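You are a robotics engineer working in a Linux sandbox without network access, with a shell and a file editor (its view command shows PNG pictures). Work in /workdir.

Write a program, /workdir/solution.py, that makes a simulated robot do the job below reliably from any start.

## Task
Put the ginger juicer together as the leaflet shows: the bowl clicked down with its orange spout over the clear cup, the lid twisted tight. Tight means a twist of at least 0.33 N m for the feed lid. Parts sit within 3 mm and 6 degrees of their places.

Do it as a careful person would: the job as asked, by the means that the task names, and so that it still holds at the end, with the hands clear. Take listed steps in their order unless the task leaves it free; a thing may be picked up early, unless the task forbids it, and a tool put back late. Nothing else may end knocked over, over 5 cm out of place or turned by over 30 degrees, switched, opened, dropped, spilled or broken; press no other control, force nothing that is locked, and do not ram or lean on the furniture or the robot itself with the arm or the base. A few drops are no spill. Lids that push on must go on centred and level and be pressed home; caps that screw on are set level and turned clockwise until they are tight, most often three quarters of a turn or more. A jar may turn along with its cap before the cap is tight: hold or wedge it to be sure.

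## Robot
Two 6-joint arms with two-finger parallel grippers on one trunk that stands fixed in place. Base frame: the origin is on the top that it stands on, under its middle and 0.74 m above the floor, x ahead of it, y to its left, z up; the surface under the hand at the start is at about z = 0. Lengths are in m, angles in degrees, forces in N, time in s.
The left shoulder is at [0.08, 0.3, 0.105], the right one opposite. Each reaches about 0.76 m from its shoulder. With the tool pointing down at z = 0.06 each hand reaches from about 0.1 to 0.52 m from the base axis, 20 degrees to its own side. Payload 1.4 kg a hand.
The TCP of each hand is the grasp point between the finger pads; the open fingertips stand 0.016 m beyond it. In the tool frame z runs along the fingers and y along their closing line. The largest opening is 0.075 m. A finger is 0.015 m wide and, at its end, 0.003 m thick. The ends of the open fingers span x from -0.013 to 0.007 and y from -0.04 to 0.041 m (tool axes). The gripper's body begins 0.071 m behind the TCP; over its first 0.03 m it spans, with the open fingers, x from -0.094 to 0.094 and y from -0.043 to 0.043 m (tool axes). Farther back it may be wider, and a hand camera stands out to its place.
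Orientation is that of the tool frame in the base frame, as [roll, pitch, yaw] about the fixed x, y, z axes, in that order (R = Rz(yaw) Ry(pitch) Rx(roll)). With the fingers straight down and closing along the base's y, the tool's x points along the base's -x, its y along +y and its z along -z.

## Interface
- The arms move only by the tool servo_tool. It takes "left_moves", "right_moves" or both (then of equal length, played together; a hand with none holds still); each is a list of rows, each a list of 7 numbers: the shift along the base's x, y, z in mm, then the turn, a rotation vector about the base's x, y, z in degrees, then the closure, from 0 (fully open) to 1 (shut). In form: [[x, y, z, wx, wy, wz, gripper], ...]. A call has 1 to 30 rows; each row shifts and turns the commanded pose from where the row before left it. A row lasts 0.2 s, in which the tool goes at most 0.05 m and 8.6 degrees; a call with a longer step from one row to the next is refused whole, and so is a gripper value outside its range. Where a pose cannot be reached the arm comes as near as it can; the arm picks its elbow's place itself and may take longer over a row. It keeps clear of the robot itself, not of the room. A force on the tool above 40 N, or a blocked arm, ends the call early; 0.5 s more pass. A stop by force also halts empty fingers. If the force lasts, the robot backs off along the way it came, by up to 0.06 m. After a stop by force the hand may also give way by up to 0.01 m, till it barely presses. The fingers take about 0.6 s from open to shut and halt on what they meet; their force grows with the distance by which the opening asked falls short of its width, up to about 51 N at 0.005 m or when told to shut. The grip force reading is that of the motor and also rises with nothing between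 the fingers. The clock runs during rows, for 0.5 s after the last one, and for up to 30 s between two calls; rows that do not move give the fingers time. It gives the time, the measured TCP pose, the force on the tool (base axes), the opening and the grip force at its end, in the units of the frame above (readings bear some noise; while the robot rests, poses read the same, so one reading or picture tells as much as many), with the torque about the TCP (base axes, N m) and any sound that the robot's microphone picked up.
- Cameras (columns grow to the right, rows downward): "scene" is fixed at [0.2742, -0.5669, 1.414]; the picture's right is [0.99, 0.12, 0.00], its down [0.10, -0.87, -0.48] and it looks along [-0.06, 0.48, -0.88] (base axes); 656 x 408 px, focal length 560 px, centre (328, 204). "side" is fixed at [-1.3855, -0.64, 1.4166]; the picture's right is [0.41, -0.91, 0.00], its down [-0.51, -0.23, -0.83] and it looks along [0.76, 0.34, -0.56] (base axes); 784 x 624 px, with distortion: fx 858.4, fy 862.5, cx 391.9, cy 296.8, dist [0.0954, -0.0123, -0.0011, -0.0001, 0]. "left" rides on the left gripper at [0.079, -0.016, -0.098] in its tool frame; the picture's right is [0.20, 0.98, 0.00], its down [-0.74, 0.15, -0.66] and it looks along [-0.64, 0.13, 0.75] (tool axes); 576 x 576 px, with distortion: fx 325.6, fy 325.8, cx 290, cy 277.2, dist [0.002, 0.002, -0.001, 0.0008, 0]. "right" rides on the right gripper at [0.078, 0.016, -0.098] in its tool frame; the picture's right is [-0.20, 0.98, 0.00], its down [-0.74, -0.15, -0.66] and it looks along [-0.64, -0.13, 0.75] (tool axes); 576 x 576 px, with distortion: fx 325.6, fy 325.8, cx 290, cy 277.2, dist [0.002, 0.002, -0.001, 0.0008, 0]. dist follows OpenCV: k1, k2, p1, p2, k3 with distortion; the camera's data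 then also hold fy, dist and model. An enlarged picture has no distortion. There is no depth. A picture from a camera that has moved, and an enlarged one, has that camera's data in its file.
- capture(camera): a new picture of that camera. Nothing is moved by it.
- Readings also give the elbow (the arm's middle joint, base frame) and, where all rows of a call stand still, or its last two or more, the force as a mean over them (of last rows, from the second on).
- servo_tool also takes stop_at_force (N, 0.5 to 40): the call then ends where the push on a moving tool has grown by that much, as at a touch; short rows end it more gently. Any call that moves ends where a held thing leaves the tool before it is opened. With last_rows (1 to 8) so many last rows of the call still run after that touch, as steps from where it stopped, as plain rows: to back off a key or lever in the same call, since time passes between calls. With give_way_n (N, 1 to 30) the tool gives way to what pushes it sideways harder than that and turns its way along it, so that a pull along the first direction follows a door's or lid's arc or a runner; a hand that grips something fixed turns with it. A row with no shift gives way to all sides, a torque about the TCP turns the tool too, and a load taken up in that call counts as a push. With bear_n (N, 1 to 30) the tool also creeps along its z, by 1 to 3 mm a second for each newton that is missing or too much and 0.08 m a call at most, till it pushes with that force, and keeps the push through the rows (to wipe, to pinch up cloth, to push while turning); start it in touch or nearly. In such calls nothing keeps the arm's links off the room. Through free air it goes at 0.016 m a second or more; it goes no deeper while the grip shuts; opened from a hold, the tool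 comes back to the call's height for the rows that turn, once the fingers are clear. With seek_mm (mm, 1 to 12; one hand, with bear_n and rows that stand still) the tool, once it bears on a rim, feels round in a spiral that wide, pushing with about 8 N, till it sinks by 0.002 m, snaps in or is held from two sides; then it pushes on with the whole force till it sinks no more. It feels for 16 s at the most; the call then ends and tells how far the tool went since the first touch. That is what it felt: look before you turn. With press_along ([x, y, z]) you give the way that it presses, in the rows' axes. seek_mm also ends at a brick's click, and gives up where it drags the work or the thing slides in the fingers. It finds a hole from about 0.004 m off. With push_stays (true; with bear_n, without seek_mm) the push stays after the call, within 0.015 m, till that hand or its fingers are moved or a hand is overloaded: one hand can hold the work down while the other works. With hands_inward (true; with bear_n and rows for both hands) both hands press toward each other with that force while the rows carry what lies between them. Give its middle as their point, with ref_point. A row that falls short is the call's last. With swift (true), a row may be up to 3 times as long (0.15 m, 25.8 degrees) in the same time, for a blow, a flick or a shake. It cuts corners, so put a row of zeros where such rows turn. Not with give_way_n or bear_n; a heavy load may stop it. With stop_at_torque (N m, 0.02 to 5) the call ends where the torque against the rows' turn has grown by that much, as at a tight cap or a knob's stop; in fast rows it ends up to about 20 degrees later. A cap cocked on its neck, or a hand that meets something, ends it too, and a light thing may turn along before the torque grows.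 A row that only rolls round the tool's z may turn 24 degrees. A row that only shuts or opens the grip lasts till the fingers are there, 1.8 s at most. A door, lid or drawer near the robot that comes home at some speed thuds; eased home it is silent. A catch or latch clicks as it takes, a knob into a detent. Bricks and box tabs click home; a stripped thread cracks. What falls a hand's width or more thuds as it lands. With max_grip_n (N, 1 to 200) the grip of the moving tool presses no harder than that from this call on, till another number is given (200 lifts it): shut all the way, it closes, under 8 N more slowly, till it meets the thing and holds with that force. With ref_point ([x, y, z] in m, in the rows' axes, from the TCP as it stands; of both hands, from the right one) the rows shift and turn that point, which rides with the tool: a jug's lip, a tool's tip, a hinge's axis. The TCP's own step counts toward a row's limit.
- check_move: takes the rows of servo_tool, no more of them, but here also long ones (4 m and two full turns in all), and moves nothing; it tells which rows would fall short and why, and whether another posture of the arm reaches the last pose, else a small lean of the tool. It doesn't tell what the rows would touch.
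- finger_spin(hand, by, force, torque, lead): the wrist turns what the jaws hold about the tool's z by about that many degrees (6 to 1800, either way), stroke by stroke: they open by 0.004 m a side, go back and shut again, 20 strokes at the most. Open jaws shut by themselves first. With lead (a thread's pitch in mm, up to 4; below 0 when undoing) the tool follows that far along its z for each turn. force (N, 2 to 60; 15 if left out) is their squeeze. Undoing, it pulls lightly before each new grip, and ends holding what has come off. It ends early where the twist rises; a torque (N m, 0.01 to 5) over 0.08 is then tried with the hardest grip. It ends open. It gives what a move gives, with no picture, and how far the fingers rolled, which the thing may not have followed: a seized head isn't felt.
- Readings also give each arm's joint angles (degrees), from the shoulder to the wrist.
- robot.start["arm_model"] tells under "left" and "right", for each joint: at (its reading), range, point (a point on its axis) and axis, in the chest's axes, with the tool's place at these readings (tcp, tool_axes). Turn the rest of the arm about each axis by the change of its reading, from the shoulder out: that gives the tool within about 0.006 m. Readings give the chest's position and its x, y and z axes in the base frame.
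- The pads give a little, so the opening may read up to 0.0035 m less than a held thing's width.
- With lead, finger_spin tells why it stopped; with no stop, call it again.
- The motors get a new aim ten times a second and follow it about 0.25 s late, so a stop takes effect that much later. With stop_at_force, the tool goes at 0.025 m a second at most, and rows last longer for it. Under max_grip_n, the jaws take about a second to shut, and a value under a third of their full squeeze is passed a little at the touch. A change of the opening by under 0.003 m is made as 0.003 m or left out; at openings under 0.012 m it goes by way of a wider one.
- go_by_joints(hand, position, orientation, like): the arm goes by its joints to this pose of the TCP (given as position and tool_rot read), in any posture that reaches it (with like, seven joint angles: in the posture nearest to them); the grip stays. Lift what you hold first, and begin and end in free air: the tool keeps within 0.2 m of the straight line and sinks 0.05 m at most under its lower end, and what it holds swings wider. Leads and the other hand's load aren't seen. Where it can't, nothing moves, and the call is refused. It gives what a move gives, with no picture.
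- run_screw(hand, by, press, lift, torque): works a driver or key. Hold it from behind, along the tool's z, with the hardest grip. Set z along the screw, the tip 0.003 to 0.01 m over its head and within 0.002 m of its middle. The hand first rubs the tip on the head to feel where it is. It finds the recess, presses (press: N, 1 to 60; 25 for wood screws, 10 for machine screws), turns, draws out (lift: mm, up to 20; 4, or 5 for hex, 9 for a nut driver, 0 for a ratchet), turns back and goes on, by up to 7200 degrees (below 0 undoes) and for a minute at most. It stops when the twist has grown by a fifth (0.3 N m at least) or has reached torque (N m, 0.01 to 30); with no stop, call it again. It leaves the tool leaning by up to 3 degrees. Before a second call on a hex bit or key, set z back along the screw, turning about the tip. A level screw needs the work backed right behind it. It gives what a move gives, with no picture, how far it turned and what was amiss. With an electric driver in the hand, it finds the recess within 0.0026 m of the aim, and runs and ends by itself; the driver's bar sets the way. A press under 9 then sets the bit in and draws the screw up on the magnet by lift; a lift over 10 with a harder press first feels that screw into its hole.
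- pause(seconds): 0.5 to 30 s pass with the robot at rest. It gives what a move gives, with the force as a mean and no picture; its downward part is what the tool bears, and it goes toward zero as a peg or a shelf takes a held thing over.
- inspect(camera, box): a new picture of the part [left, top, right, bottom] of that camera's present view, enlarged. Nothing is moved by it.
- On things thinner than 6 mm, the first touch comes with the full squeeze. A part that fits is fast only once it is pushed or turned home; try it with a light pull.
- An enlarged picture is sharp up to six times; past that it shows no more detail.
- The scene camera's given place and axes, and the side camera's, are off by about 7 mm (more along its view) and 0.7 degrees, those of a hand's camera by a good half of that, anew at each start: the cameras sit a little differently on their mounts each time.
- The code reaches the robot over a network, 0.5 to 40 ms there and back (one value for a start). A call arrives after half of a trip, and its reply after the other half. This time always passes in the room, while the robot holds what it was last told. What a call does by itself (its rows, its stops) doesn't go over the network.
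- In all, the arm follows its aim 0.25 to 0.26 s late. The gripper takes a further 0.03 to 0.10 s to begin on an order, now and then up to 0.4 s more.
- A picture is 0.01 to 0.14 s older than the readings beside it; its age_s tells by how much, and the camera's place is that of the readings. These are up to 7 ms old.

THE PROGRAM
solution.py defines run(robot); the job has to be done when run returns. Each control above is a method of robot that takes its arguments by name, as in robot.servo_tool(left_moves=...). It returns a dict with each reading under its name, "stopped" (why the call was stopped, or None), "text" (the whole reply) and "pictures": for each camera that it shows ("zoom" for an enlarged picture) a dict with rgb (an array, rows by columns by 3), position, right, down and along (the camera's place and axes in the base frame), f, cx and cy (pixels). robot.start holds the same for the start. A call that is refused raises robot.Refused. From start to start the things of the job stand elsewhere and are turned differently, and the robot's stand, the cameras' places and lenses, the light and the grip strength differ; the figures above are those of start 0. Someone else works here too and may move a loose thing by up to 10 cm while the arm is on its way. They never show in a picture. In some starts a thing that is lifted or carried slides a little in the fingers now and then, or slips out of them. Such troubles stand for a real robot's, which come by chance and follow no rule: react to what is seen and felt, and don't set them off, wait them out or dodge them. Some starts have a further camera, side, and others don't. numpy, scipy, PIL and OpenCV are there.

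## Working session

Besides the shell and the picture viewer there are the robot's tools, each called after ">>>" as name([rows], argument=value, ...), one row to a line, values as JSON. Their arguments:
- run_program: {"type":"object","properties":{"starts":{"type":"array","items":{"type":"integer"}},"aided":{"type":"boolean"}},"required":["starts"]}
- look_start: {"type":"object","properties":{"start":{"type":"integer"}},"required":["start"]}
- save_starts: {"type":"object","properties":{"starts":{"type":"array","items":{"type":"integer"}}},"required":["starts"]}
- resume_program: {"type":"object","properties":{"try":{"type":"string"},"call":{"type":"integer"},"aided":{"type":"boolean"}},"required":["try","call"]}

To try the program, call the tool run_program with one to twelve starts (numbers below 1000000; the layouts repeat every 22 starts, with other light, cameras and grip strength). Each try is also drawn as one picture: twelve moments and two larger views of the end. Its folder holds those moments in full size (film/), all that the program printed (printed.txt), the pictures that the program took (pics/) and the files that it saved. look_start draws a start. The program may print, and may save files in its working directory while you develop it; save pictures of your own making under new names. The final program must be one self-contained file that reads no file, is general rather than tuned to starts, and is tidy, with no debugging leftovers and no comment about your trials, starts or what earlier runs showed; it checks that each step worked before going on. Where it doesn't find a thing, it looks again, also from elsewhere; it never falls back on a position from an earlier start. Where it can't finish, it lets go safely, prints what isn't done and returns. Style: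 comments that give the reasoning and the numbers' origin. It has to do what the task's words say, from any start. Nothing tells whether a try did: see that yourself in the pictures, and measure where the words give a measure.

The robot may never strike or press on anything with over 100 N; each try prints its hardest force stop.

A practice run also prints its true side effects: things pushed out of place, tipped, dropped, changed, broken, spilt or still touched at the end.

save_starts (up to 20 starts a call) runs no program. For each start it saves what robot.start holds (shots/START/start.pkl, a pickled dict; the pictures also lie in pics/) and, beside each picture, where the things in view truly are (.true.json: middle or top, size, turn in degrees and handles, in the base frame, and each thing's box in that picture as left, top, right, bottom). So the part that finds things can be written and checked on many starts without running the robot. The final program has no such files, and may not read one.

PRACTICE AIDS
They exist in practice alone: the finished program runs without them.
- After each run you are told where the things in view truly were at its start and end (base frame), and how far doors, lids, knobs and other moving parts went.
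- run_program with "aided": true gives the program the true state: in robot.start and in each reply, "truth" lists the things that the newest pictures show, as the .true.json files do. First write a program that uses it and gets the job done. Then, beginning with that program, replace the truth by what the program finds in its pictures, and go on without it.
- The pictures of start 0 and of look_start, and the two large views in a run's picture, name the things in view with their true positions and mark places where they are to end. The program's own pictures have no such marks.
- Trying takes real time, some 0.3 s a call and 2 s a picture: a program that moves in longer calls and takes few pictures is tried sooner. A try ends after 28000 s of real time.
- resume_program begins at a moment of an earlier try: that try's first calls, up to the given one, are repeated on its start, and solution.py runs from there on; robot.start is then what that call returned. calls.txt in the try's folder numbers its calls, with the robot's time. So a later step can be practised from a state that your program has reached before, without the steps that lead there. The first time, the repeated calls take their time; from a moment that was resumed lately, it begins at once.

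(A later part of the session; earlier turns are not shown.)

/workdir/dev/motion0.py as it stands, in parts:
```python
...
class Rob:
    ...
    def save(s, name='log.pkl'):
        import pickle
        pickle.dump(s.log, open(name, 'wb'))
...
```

>>> run_program(starts=[161,162,163,164,165,166])

```text
start 161: the program ran to its end; ended at 1165 s after 548 calls; force stops 0; side effects: none; picture: runs/060_start161/film.png
truly, at the start (base frame, m): pulp cup middle [0.187, -0.156, 0.04], turned -173.0 degrees; juice cup middle [0.221, 0.256, 0.04], turned 29.0 degrees; wiper cage middle [0.128, 0.095, 0.035], turned -100.0 degrees; cone strainer middle [0.081, -0.146, 0.04], turned -108.0 degrees; juicer auger middle [0.463, -0.03, 0.041], turned 84.0 degrees; juicer pusher middle [0.47, 0.142, 0.042], turned -133.0 degrees; juicer bowl middle [0.408, 0.322, 0.033], turned 99.0 degrees; feed lid middle [0.407, -0.287, 0.05], turned 155.0 degrees; drip pan middle [0.281, -0.496, 0.015], turned -65.0 degrees; cross bar middle [0.44, -0.52, 0.012], turned -87.0 degrees; juicer base middle [0.33, 0.045, 0.076], turned -90.0 degrees; juicer leaflet middle [0.619, 0.045, 0.133], turned -90.0 degrees; honey press frame middle [0.33, -0.705, 0.08], turned -90.0 degrees
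truly, at the end (base frame, m): pulp cup middle [0.331, 0.152, 0.052], turned -135.0 degrees; juice cup middle [0.331, -0.062, 0.052], turned 7.0 degrees; wiper cage middle [0.329, 0.045, 0.155], turned -122.0 degrees; cone strainer middle [0.33, 0.046, 0.16], turned -21.0 degrees; juicer auger middle [0.33, 0.045, 0.165], turned 87.0 degrees; juicer pusher middle [0.329, 0.045, 0.258], turned -124.0 degrees; juicer bowl middle [0.33, 0.046, 0.148], turned -91.0 degrees; feed lid middle [0.33, 0.045, 0.221], turned 114.0 degrees; honey press frame middle [0.33, -0.705, 0.08], turned -90.0 degrees; drip pan middle [0.281, -0.496, 0.015], turned -65.0 degrees; cross bar middle [0.44, -0.52, 0.012], turned -87.0 degrees; walnut tray middle [0.22, 0.7, 0.014], turned -90.0 degrees; spindle rest middle [0.462, -0.735, 0.02], turned -90.0 degrees; honey press leaflet middle [0.619, -0.705, 0.133], turned -90.0 degrees; comb basket middle [0.3, -0.91, 0.04], turned -90.0 degrees; pressing plate middle [0.43, -0.905, 0.024], turned -90.0 degrees
The juicer is put together.

start 162: the program ran to its end; ended at 1091 s after 518 calls; force stops 0; side effects: none; picture: runs/060_start162/film.png
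truly, at the start (base frame, m): pulp cup middle [0.141, -0.083, 0.04], turned 179.0 degrees; juice cup middle [0.13, 0.12, 0.04], turned -76.0 degrees; wiper cage middle [0.262, 0.27, 0.035], turned -59.0 degrees; cone strainer middle [0.238, -0.314, 0.04], turned 168.0 degrees; juicer auger middle [0.464, -0.209, 0.041], turned 179.0 degrees; juicer pusher middle [0.242, 0.14, 0.042], turned 114.0 degrees; juicer bowl middle [0.43, 0.171, 0.033], turned -78.0 degrees; feed lid middle [0.434, -0.416, 0.05], turned 159.0 degrees; juicer base middle [0.33, -0.055, 0.076], turned -90.0 degrees; juicer leaflet middle [0.619, -0.055, 0.133], turned -90.0 degrees; drip pan middle [0.281, -0.596, 0.015], turned -65.0 degrees; cross bar middle [0.44, -0.62, 0.012], turned -87.0 degrees; walnut tray middle [0.22, 0.6, 0.014], turned -90.0 degrees
truly, at the end (base frame, m): pulp cup middle [0.329, 0.053, 0.052], turned 178.0 degrees; juice cup middle [0.33, -0.163, 0.052], turned -98.0 degrees; wiper cage middle [0.331, -0.056, 0.155], turned -121.0 degrees; cone strainer middle [0.33, -0.055, 0.16], turned -162.0 degrees; juicer auger middle [0.329, -0.055, 0.165], turned 150.0 degrees; juicer pusher middle [0.329, -0.055, 0.258], turned 63.0 degrees; juicer bowl middle [0.33, -0.054, 0.148], turned -89.0 degrees; feed lid middle [0.33, -0.055, 0.221], turned 98.0 degrees; drip pan middle [0.281, -0.596, 0.015], turned -65.0 degrees; walnut tray middle [0.22, 0.6, 0.014], turned -90.0 degrees; cross bar middle [0.44, -0.62, 0.012], turned -87.0 degrees; honey press frame middle [0.33, -0.805, 0.08], turned -90.0 degrees; spindle rest middle [0.462, -0.835, 0.02], turned -90.0 degrees; honey press leaflet middle [0.619, -0.805, 0.133], turned -90.0 degrees
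The juicer is put together.

start 163: the program ran to its end; ended at 1126 s after 535 calls; force stops 0; side effects: none; picture: runs/060_start163/film.png
truly, at the start (base frame, m): pulp cup middle [0.251, -0.056, 0.04], turned 169.0 degrees; juice cup middle [0.182, 0.133, 0.04], turned -101.0 degrees; wiper cage middle [0.248, 0.421, 0.035], turned 75.0 degrees; cone strainer middle [0.171, -0.17, 0.04], turned -75.0 degrees; juicer auger middle [0.465, 0.084, 0.041], turned 178.0 degrees; juicer pusher middle [0.138, -0.051, 0.042], turned 81.0 degrees; juicer bowl middle [0.424, 0.385, 0.033], turned -80.0 degrees; feed lid middle [0.402, -0.11, 0.05], turned 129.0 degrees; juicer base middle [0.33, 0.145, 0.076], turned -90.0 degrees; cross bar middle [0.44, -0.42, 0.012], turned -87.0 degrees; drip pan middle [0.281, -0.396, 0.015], turned -65.0 degrees; juicer leaflet middle [0.619, 0.145, 0.133], turned -90.0 degrees; honey press frame middle [0.33, -0.605, 0.08], turned -90.0 degrees; spindle rest middle [0.462, -0.635, 0.02], turned -90.0 degrees; honey press leaflet middle [0.619, -0.605, 0.133], turned -90.0 degrees
truly, at the end (base frame, m): pulp cup middle [0.329, 0.253, 0.052], turned 158.0 degrees; juice cup middle [0.331, 0.036, 0.052], turned -111.0 degrees; wiper cage middle [0.33, 0.144, 0.155], turned -26.0 degrees; cone strainer middle [0.329, 0.145, 0.16], turned 9.0 degrees; juicer auger middle [0.33, 0.145, 0.165], turned -148.0 degrees; juicer pusher middle [0.329, 0.146, 0.258], turned 132.0 degrees; juicer bowl middle [0.33, 0.146, 0.148], turned -90.0 degrees; feed lid middle [0.33, 0.145, 0.221], turned 15.0 degrees; honey press frame middle [0.33, -0.605, 0.08], turned -90.0 degrees; spindle rest middle [0.462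, -0.635, 0.02], turned -90.0 degrees; comb basket middle [0.3, -0.81, 0.04], turned -90.0 degrees; drip pan middle [0.281, -0.396, 0.015], turned -65.0 degrees; walnut tray middle [0.22, 0.8, 0.014], turned -90.0 degrees; cross bar middle [0.44, -0.42, 0.012], turned -87.0 degrees; pressing plate middle [0.43, -0.805, 0.024], turned -90.0 degrees; honey press leaflet middle [0.619, -0.605, 0.133], turned -90.0 degrees
The juicer is put together.

start 164: the program ran to its end; ended at 1220 s after 570 calls; force stops 0; side effects: none; picture: runs/060_start164/film.png
truly, at the start (base frame, m): pulp cup middle [0.36, -0.17, 0.04], turned -89.0 degrees; juice cup middle [0.175, 0.116, 0.04], turned -105.0 degrees; wiper cage middle [0.281, 0.304, 0.035], turned -84.0 degrees; cone strainer middle [0.27, -0.205, 0.04], turned -90.0 degrees; juicer auger middle [0.464, -0.091, 0.041], turned -77.0 degrees; juicer pusher middle [0.113, -0.114, 0.042], turned 124.0 degrees; juicer bowl middle [0.441, 0.297, 0.033], turned -90.0 degrees; feed lid middle [0.457, -0.291, 0.05], turned -102.0 degrees; drip pan middle [0.281, -0.496, 0.015], turned -65.0 degrees; cross bar middle [0.44, -0.52, 0.012], turned -87.0 degrees; juicer base middle [0.33, 0.045, 0.076], turned -90.0 degrees; juicer leaflet middle [0.619, 0.045, 0.133], turned -90.0 degrees; honey press frame middle [0.33, -0.705, 0.08], turned -90.0 degrees
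truly, at the end (base frame, m): pulp cup middle [0.329, 0.153, 0.052], turned -20.0 degrees; juice cup middle [0.329, -0.064, 0.052], turned -104.0 degrees; wiper cage middle [0.33, 0.044, 0.155], turned -157.0 degrees; cone strainer middle [0.329, 0.046, 0.16], turned -102.0 degrees; juicer auger middle [0.329, 0.045, 0.165], turned -92.0 degrees; juicer pusher middle [0.331, 0.045, 0.258], turned 163.0 degrees; juicer bowl middle [0.33, 0.046, 0.148], turned -91.0 degrees; feed lid middle [0.33, 0.045, 0.221], turned -143.0 degrees; honey press frame middle [0.33, -0.705, 0.08], turned -90.0 degrees; drip pan middle [0.281, -0.496, 0.015], turned -65.0 degrees; cross bar middle [0.44, -0.52, 0.012], turned -87.0 degrees; walnut tray middle [0.22, 0.7, 0.014], turned -90.0 degrees; spindle rest middle [0.462, -0.735, 0.02], turned -90.0 degrees; honey press leaflet middle [0.619, -0.705, 0.133], turned -90.0 degrees; comb basket middle [0.3, -0.91, 0.04], turned -90.0 degrees; pressing plate middle [0.43, -0.905, 0.024], turned -90.0 degrees
Trying to set the lid in its place: the right arm was stopped: stopped in row 8 (right hand): the held thing left the tool; the commanded pose is now the measured one.
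The juicer is put together.

start 165: the program ran to its end; ended at 1117 s after 533 calls; force stops 0; side effects: none; picture: runs/060_start165/film.png
truly, at the start (base frame, m): pulp cup middle [0.103, -0.096, 0.04], turned -75.0 degrees; juice cup middle [0.172, 0.17, 0.04], turned -84.0 degrees; wiper cage middle [0.247, 0.31, 0.035], turned 58.0 degrees; cone strainer middle [0.188, -0.263, 0.04], turned 112.0 degrees; juicer auger middle [0.468, -0.002, 0.041], turned -92.0 degrees; juicer pusher middle [0.206, -0.067, 0.042], turned -99.0 degrees; juicer bowl middle [0.422, 0.267, 0.033], turned -87.0 degrees; feed lid middle [0.382, -0.322, 0.05], turned -171.0 degrees; drip pan middle [0.281, -0.496, 0.015], turned -65.0 degrees; cross bar middle [0.44, -0.52, 0.012], turned -87.0 degrees; juicer base middle [0.33, 0.045, 0.076], turned -90.0 degrees; juicer leaflet middle [0.619, 0.045, 0.133], turned -90.0 degrees; honey press frame middle [0.33, -0.705, 0.08], turned -90.0 degrees
truly, at the end (base frame, m): pulp cup middle [0.33, 0.153, 0.052], turned -44.0 degrees; juice cup middle [0.331, -0.063, 0.052], turned -112.0 degrees; wiper cage middle [0.33, 0.045, 0.155], turned 40.0 degrees; cone strainer middle [0.33, 0.045, 0.16], turned 142.0 degrees; juicer auger middle [0.33, 0.045, 0.165], turned -92.0 degrees; juicer pusher middle [0.33, 0.045, 0.258], turned -99.0 degrees; juicer bowl middle [0.33, 0.046, 0.148], turned -91.0 degrees; feed lid middle [0.33, 0.045, 0.221], turned 149.0 degrees; honey press frame middle [0.33, -0.705, 0.08], turned -90.0 degrees; walnut tray middle [0.22, 0.7, 0.014], turned -90.0 degrees; drip pan middle [0.281, -0.496, 0.015], turned -65.0 degrees; cross bar middle [0.44, -0.52, 0.012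], turned -87.0 degrees; spindle rest middle [0.462, -0.735, 0.02], turned -90.0 degrees; honey press leaflet middle [0.619, -0.705, 0.133], turned -90.0 degrees; comb basket middle [0.3, -0.91, 0.04], turned -90.0 degrees; pressing plate middle [0.43, -0.905, 0.024], turned -90.0 degrees
The juicer is put together.

start 166: the program ran to its end; ended at 1182 s after 541 calls; force stops 0; side effects: none; picture: runs/060_start166/film.png
truly, at the start (base frame, m): pulp cup middle [0.206, 0.041, 0.04], turned 3.0 degrees; juice cup middle [0.105, 0.036, 0.04], turned -43.0 degrees; wiper cage middle [0.161, 0.437, 0.035], turned 128.0 degrees; cone strainer middle [0.225, -0.08, 0.04], turned -109.0 degrees; juicer auger middle [0.345, -0.132, 0.041], turned 96.0 degrees; juicer pusher middle [0.196, 0.189, 0.042], turned -87.0 degrees; juicer bowl middle [0.409, 0.404, 0.033], turned -77.0 degrees; feed lid middle [0.494, -0.154, 0.05], turned -99.0 degrees; juicer base middle [0.33, 0.145, 0.076], turned -90.0 degrees; cross bar middle [0.44, -0.42, 0.012], turned -87.0 degrees; drip pan middle [0.281, -0.396, 0.015], turned -65.0 degrees; juicer leaflet middle [0.619, 0.145, 0.133], turned -90.0 degrees; honey press frame middle [0.33, -0.605, 0.08], turned -90.0 degrees; spindle rest middle [0.462, -0.635, 0.02], turned -90.0 degrees; honey press leaflet middle [0.619, -0.605, 0.133], turned -90.0 degrees
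truly, at the end (base frame, m): pulp cup middle [0.329, 0.252, 0.052], turned -29.0 degrees; juice cup middle [0.329, 0.037, 0.052], turned -84.0 degrees; wiper cage middle [0.33, 0.144, 0.155], turned 25.0 degrees; cone strainer middle [0.33, 0.145, 0.16], turned -51.0 degrees; juicer auger middle [0.329, 0.145, 0.165], turned 90.0 degrees; juicer pusher middle [0.33, 0.145, 0.258], turned -79.0 degrees; juicer bowl middle [0.33, 0.146, 0.148], turned -91.0 degrees; feed lid middle [0.33, 0.145, 0.221], turned 170.0 degrees; honey press frame middle [0.33, -0.605, 0.08], turned -90.0 degrees; spindle rest middle [0.462, -0.635, 0.02], turned -90.0 degrees; comb basket middle [0.3, -0.81, 0.04], turned -90.0 degrees; drip pan middle [0.281, -0.396, 0.015], turned -65.0 degrees; cross bar middle [0.44, -0.42, 0.012], turned -87.0 degrees; walnut tray middle [0.22, 0.8, 0.014], turned -90.0 degrees; honey press leaflet middle [0.619, -0.605, 0.133], turned -90.0 degrees; pressing plate middle [0.43, -0.805, 0.024], turned -90.0 degrees
Trying to set the bowl in its place: the bowl is no longer where it was.
The juicer is put together.
```

```bash
cd /workdir; cmp solution.py bak11/solution_final.py && cmp solution.py runs/060_start166/solution.py && echo same; grep -c DEV solution.py; grep -n "open(\|pickle\|truth" solution.py | head; ls runs | tail -8
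```

```text
same
0
057_start900119
059_start161
060_start161
060_start162
060_start163
060_start164
060_start165
060_start166
```

>>> run_program(starts=[167,168,169,170,171,172])

```text
start 167: the program ran to its end; ended at 1360 s after 612 calls; force stops 0; side effects: none; picture: runs/061_start167/film.png
truly, at the start (base frame, m): pulp cup middle [0.032, -0.123, 0.04], turned 77.0 degrees; juice cup middle [0.152, 0.2, 0.04], turned 64.0 degrees; wiper cage middle [0.128, 0.047, 0.035], turned -175.0 degrees; cone strainer middle [0.189, -0.364, 0.04], turned 32.0 degrees; juicer auger middle [0.455, -0.18, 0.041], turned -90.0 degrees; juicer pusher middle [0.195, -0.066, 0.042], turned 105.0 degrees; juicer bowl middle [0.415, 0.205, 0.033], turned -168.0 degrees; feed lid middle [0.409, -0.383, 0.05], turned -102.0 degrees; juicer base middle [0.33, -0.055, 0.076], turned -90.0 degrees; juicer leaflet middle [0.613, -0.123, 0.133], turned -91.0 degrees; drip pan middle [0.281, -0.596, 0.015], turned -65.0 degrees; cross bar middle [0.44, -0.62, 0.012], turned -87.0 degrees; walnut tray middle [0.22, 0.6, 0.014], turned -90.0 degrees
truly, at the end (base frame, m): pulp cup middle [0.331, 0.053, 0.052], turned 135.0 degrees; juice cup middle [0.329, -0.164, 0.052], turned 3.0 degrees; wiper cage middle [0.331, -0.055, 0.155], turned 132.0 degrees; cone strainer middle [0.33, -0.055, 0.16], turned 125.0 degrees; juicer auger middle [0.329, -0.055, 0.165], turned -92.0 degrees; juicer pusher middle [0.329, -0.055, 0.258], turned 106.0 degrees; juicer bowl middle [0.33, -0.054, 0.148], turned -90.0 degrees; feed lid middle [0.33, -0.055, 0.221], turned -152.0 degrees; drip pan middle [0.281, -0.596, 0.015], turned -65.0 degrees; walnut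 tray middle [0.22, 0.6, 0.014], turned -90.0 degrees; cross bar middle [0.44, -0.62, 0.012], turned -87.0 degrees; honey press frame middle [0.33, -0.805, 0.08], turned -90.0 degrees; spindle rest middle [0.462, -0.835, 0.02], turned -90.0 degrees; honey press leaflet middle [0.619, -0.805, 0.133], turned -90.0 degrees
Trying to set the bowl in its place: the left arm was stopped: stopped in row 9 (left hand): the held thing left the tool; the commanded pose is now the measured one.
Trying to set the cage in its place: the right arm was stopped: stopped in row 18 (right hand): the held thing left the tool; the commanded pose is now the measured one.
The juicer is put together.

start 168: the program ran to its end; ended at 1118 s after 533 calls; force stops 0; side effects: none; picture: runs/061_start168/film.png
truly, at the start (base frame, m): pulp cup middle [0.115, -0.068, 0.04], turned -118.0 degrees; juice cup middle [0.162, 0.215, 0.04], turned -8.0 degrees; wiper cage middle [0.259, 0.335, 0.035], turned 108.0 degrees; cone strainer middle [0.225, -0.233, 0.04], turned 144.0 degrees; juicer auger middle [0.466, -0.111, 0.041], turned -103.0 degrees; juicer pusher middle [0.131, 0.077, 0.042], turned -38.0 degrees; juicer bowl middle [0.43, 0.271, 0.033], turned -78.0 degrees; feed lid middle [0.437, -0.286, 0.05], turned -143.0 degrees; drip pan middle [0.281, -0.496, 0.015], turned -65.0 degrees; cross bar middle [0.44, -0.52, 0.012], turned -87.0 degrees; juicer base middle [0.33, 0.045, 0.076], turned -90.0 degrees; juicer leaflet middle [0.619, 0.045, 0.133], turned -90.0 degrees; honey press frame middle [0.33, -0.705, 0.08], turned -90.0 degrees
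truly, at the end (base frame, m): pulp cup middle [0.329, 0.152, 0.052], turned -58.0 degrees; juice cup middle [0.329, -0.064, 0.052], turned -38.0 degrees; wiper cage middle [0.33, 0.045, 0.155], turned -2.0 degrees; cone strainer middle [0.33, 0.045, 0.16], turned 166.0 degrees; juicer auger middle [0.33, 0.044, 0.165], turned -89.0 degrees; juicer pusher middle [0.331, 0.045, 0.258], turned -108.0 degrees; juicer bowl middle [0.33, 0.046, 0.148], turned -91.0 degrees; feed lid middle [0.33, 0.045, 0.221], turned 178.0 degrees; honey press frame middle [0.33, -0.705, 0.08], turned -90.0 degrees; drip pan middle [0.281, -0.496, 0.015], turned -65.0 degrees; walnut tray middle [0.22, 0.7, 0.014], turned -90.0 degrees; cross bar middle [0.44, -0.52, 0.012], turned -87.0 degrees; spindle rest middle [0.462, -0.735, 0.02], turned -90.0 degrees; honey press leaflet middle [0.619, -0.705, 0.133], turned -90.0 degrees; comb basket middle [0.3, -0.91, 0.04], turned -90.0 degrees; pressing plate middle [0.43, -0.905, 0.024], turned -90.0 degrees
The juicer is put together.

start 169: the program ran to its end; ended at 1169 s after 538 calls; force stops 0; side effects: none; picture: runs/061_start169/film.png
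truly, at the start (base frame, m): pulp cup middle [0.074, -0.094, 0.04], turned 36.0 degrees; juice cup middle [0.263, 0.157, 0.04], turned -87.0 degrees; wiper cage middle [0.288, 0.257, 0.035], turned 0.0 degrees; cone strainer middle [0.218, -0.29, 0.04], turned 166.0 degrees; juicer auger middle [0.457, -0.121, 0.041], turned -88.0 degrees; juicer pusher middle [0.193, -0.034, 0.042], turned -81.0 degrees; juicer bowl middle [0.431, 0.187, 0.033], turned -93.0 degrees; feed lid middle [0.498, -0.389, 0.05], turned 126.0 degrees; juicer base middle [0.33, -0.055, 0.076], turned -90.0 degrees; juicer leaflet middle [0.619, -0.055, 0.133], turned -90.0 degrees; drip pan middle [0.281, -0.596, 0.015], turned -65.0 degrees; cross bar middle [0.44, -0.62, 0.012], turned -87.0 degrees; walnut tray middle [0.22, 0.6, 0.014], turned -90.0 degrees
truly, at the end (base frame, m): pulp cup middle [0.33, 0.054, 0.052], turned 97.0 degrees; juice cup middle [0.329, -0.163, 0.052], turned -49.0 degrees; wiper cage middle [0.33, -0.055, 0.155], turned -8.0 degrees; cone strainer middle [0.329, -0.055, 0.16], turned -174.0 degrees; juicer auger middle [0.33, -0.055, 0.165], turned -91.0 degrees; juicer pusher middle [0.329, -0.055, 0.258], turned -81.0 degrees; juicer bowl middle [0.33, -0.054, 0.148], turned -90.0 degrees; feed lid middle [0.33, -0.055, 0.221], turned 66.0 degrees; drip pan middle [0.281, -0.596, 0.015], turned -65.0 degrees; walnut tray middle [0.22, 0.6, 0.014], turned -90.0 degrees; cross bar middle [0.44, -0.62, 0.012], turned -87.0 degrees; honey press frame middle [0.33, -0.805, 0.08], turned -90.0 degrees; spindle rest middle [0.462, -0.835, 0.02], turned -90.0 degrees; honey press leaflet middle [0.619, -0.805, 0.133], turned -90.0 degrees
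The juicer is put together.

start 170: the program ran to its end; ended at 1319 s after 634 calls; force stops 0; side effects: none; picture: runs/061_start170/film.png
truly, at the start (base frame, m): pulp cup middle [0.138, -0.165, 0.04], turned 105.0 degrees; juice cup middle [0.166, -0.01, 0.04], turned 165.0 degrees; wiper cage middle [0.203, 0.239, 0.035], turned 161.0 degrees; cone strainer middle [0.234, -0.375, 0.04], turned 7.0 degrees; juicer auger middle [0.46, -0.168, 0.041], turned -87.0 degrees; juicer pusher middle [0.154, 0.095, 0.042], turned -126.0 degrees; juicer bowl middle [0.375, 0.249, 0.033], turned -96.0 degrees; feed lid middle [0.426, -0.387, 0.05], turned 85.0 degrees; juicer base middle [0.33, -0.055, 0.076], turned -90.0 degrees; drip pan middle [0.281, -0.596, 0.015], turned -65.0 degrees; juicer leaflet middle [0.61, -0.021, 0.133], turned -89.0 degrees; cross bar middle [0.44, -0.62, 0.012], turned -87.0 degrees; walnut tray middle [0.22, 0.6, 0.014], turned -90.0 degrees
truly, at the end (base frame, m): pulp cup middle [0.331, 0.053, 0.052], turned 106.0 degrees; juice cup middle [0.33, -0.164, 0.052], turned 175.0 degrees; wiper cage middle [0.33, -0.055, 0.155], turned 91.0 degrees; cone strainer middle [0.329, -0.055, 0.16], turned 107.0 degrees; juicer auger middle [0.33, -0.055, 0.165], turned -92.0 degrees; juicer pusher middle [0.33, -0.055, 0.258], turned 154.0 degrees; juicer bowl middle [0.33, -0.054, 0.148], turned -91.0 degrees; feed lid middle [0.33, -0.055, 0.221], turned 24.0 degrees; drip pan middle [0.281, -0.596, 0.015], turned -65.0 degrees; walnut tray middle [0.22, 0.6, 0.014], turned -90.0 degrees; cross bar middle [0.44, -0.62, 0.012], turned -87.0 degrees; honey press frame middle [0.33, -0.805, 0.08], turned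 -90.0 degrees; spindle rest middle [0.462, -0.835, 0.02], turned -90.0 degrees; honey press leaflet middle [0.619, -0.805, 0.133], turned -90.0 degrees
Trying to set the juice cup in its place: the juice cup does not go in.
The juicer is put together.

start 171: the program ran to its end; ended at 1341 s after 624 calls; force stops 0; side effects: none; picture: runs/061_start171/film.png
truly, at the start (base frame, m): pulp cup middle [0.094, 0.102, 0.04], turned 38.0 degrees; juice cup middle [0.158, 0.332, 0.04], turned 106.0 degrees; wiper cage middle [0.168, 0.458, 0.035], turned -33.0 degrees; cone strainer middle [0.132, -0.072, 0.04], turned 134.0 degrees; juicer auger middle [0.461, 0.021, 0.041], turned -94.0 degrees; juicer pusher middle [0.448, 0.133, 0.042], turned 91.0 degrees; juicer bowl middle [0.431, 0.457, 0.033], turned -174.0 degrees; feed lid middle [0.488, -0.159, 0.05], turned 154.0 degrees; juicer base middle [0.33, 0.145, 0.076], turned -90.0 degrees; cross bar middle [0.44, -0.42, 0.012], turned -87.0 degrees; drip pan middle [0.281, -0.396, 0.015], turned -65.0 degrees; juicer leaflet middle [0.612, 0.161, 0.133], turned -90.0 degrees; honey press frame middle [0.33, -0.605, 0.08], turned -90.0 degrees; spindle rest middle [0.462, -0.635, 0.02], turned -90.0 degrees; honey press leaflet middle [0.619, -0.605, 0.133], turned -90.0 degrees
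truly, at the end (base frame, m): pulp cup middle [0.331, 0.252, 0.052], turned 87.0 degrees; juice cup middle [0.329, 0.036, 0.052], turned -64.0 degrees; wiper cage middle [0.33, 0.144, 0.155], turned -84.0 degrees; cone strainer middle [0.329, 0.145, 0.16], turned -175.0 degrees; juicer auger middle [0.33, 0.145, 0.165], turned -151.0 degrees; juicer pusher middle [0.33, 0.144, 0.258], turned 0.0 degrees; juicer bowl middle [0.33, 0.146, 0.148], turned -90.0 degrees; feed lid middle [0.33, 0.145, 0.221], turned 114.0 degrees; honey press frame middle [0.33, -0.605, 0.08], turned -90.0 degrees; spindle rest middle [0.462, -0.635, 0.02], turned -90.0 degrees; comb basket middle [0.3, -0.81, 0.04], turned -90.0 degrees; walnut tray middle [0.22, 0.8, 0.014], turned -90.0 degrees; drip pan middle [0.281, -0.396, 0.015], turned -65.0 degrees; pressing plate middle [0.43, -0.805, 0.024], turned -90.0 degrees; cross bar middle [0.44, -0.42, 0.012], turned -87.0 degrees; honey press leaflet middle [0.619, -0.605, 0.133], turned -90.0 degrees
Trying to set the pusher in its place: the fingers do not get round the pusher.
Trying to set the pusher in its place: the pusher cannot be set down as it lies in the hand.
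The juicer is put together.

start 172: the program ran to its end; ended at 1242 s after 573 calls; force stops 0; side effects: none; picture: runs/061_start172/film.png
truly, at the start (base frame, m): pulp cup middle [0.172, 0.094, 0.04], turned 179.0 degrees; juice cup middle [0.19, 0.235, 0.04], turned -5.0 degrees; wiper cage middle [0.183, 0.433, 0.035], turned 130.0 degrees; cone strainer middle [0.212, -0.211, 0.04], turned -128.0 degrees; juicer auger middle [0.469, -0.001, 0.041], turned -100.0 degrees; juicer pusher middle [0.19, -0.056, 0.042], turned -69.0 degrees; juicer bowl middle [0.43, 0.371, 0.033], turned -78.0 degrees; feed lid middle [0.499, -0.156, 0.05], turned -82.0 degrees; juicer base middle [0.33, 0.145, 0.076], turned -90.0 degrees; cross bar middle [0.44, -0.42, 0.012], turned -87.0 degrees; drip pan middle [0.281, -0.396, 0.015], turned -65.0 degrees; juicer leaflet middle [0.619, 0.145, 0.133], turned -90.0 degrees; honey press frame middle [0.33, -0.605, 0.08], turned -90.0 degrees; spindle rest middle [0.462, -0.635, 0.02], turned -90.0 degrees; honey press leaflet middle [0.619, -0.605, 0.133], turned -90.0 degrees
truly, at the end (base frame, m): pulp cup middle [0.329, 0.252, 0.052], turned 138.0 degrees; juice cup middle [0.33, 0.037, 0.052], turned -34.0 degrees; wiper cage middle [0.329, 0.144, 0.155], turned 17.0 degrees; cone strainer middle [0.329, 0.144, 0.16], turned -96.0 degrees; juicer auger middle [0.329, 0.145, 0.165], turned -150.0 degrees; juicer pusher middle [0.33, 0.145, 0.258], turned -41.0 degrees; juicer bowl middle [0.33, 0.146, 0.148], turned -90.0 degrees; feed lid middle [0.33, 0.145, 0.221], turned -116.0 degrees; honey press frame middle [0.33, -0.605, 0.08], turned -90.0 degrees; spindle rest middle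 [0.462, -0.635, 0.02], turned -90.0 degrees; comb basket middle [0.3, -0.81, 0.04], turned -90.0 degrees; drip pan middle [0.281, -0.396, 0.015], turned -65.0 degrees; cross bar middle [0.44, -0.42, 0.012], turned -87.0 degrees; walnut tray middle [0.22, 0.8, 0.014], turned -90.0 degrees; pressing plate middle [0.43, -0.805, 0.024], turned -90.0 degrees; honey press leaflet middle [0.619, -0.605, 0.133], turned -90.0 degrees
The juicer is put together.
```

```bash
cd /workdir; cmp solution.py runs/061_start172/solution.py && echo same; python3 - <<'E'
from PIL import Image, ImageDraw
import glob
ds=sorted(glob.glob('runs/06[01]_start*'))
sheet=Image.new('RGB',(4*440,3*275))
for i,d in enumerate(ds):
    im=Image.open(d+'/film.png').convert('RGB'); w,h=im.size
    c=im.crop((0,600,640,1000)).resize((440,275)); ImageDraw.Draw(c).text((4,4),d[-3:],fill=(255,0,0)); sheet.paste(c,(i%4*440,i//4*275))
sheet.save('/tmp/end.png')
E
```

```text
same
```

View /tmp/end.png

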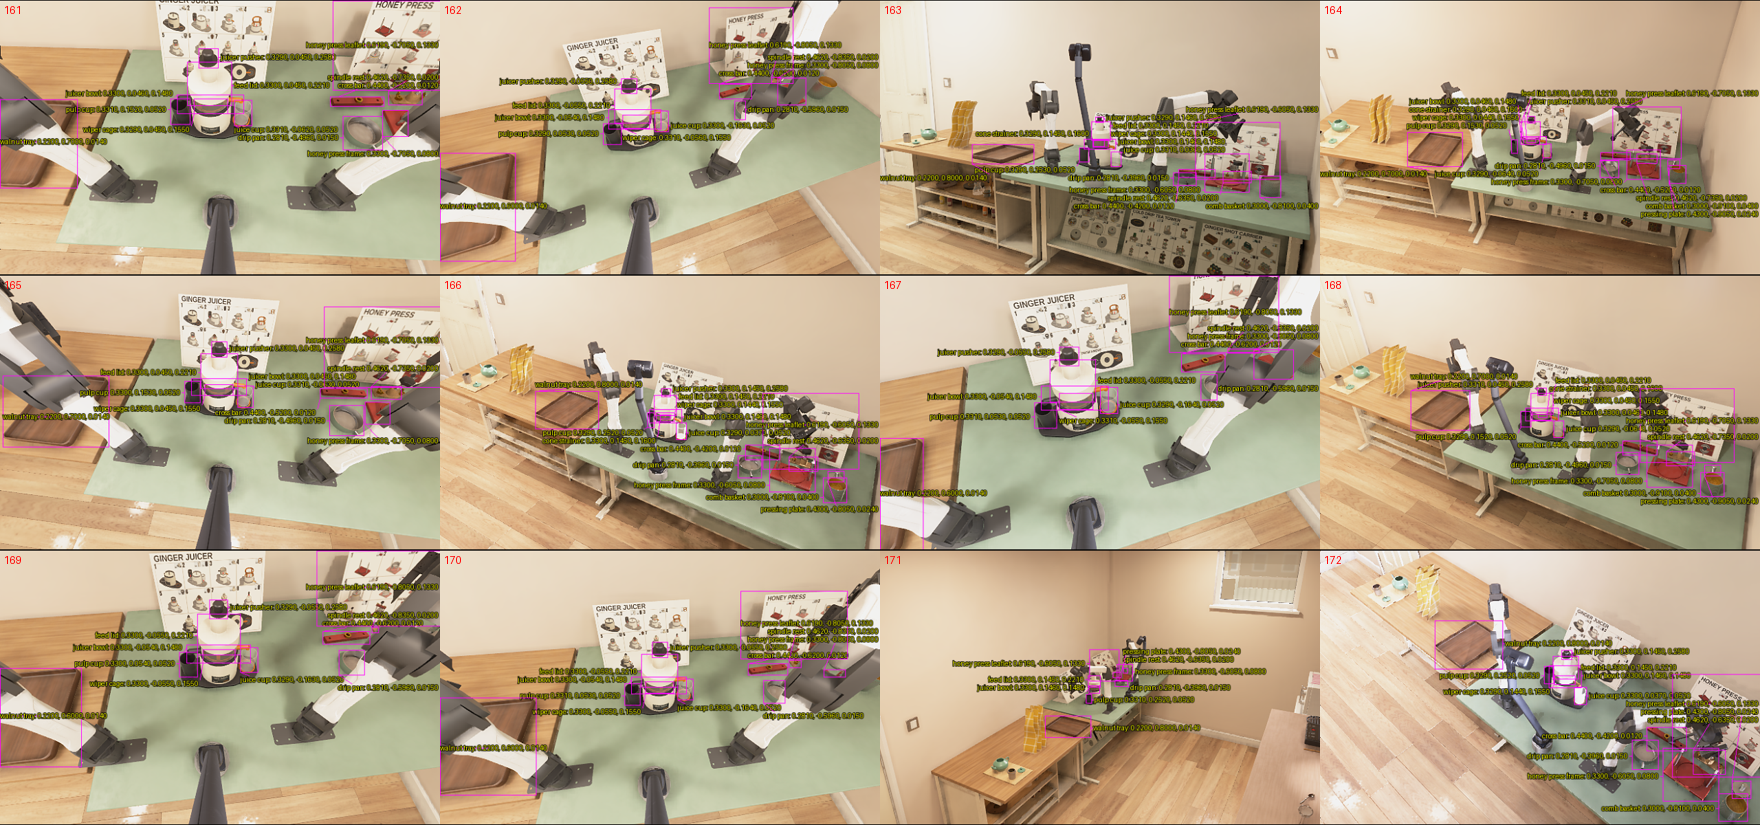

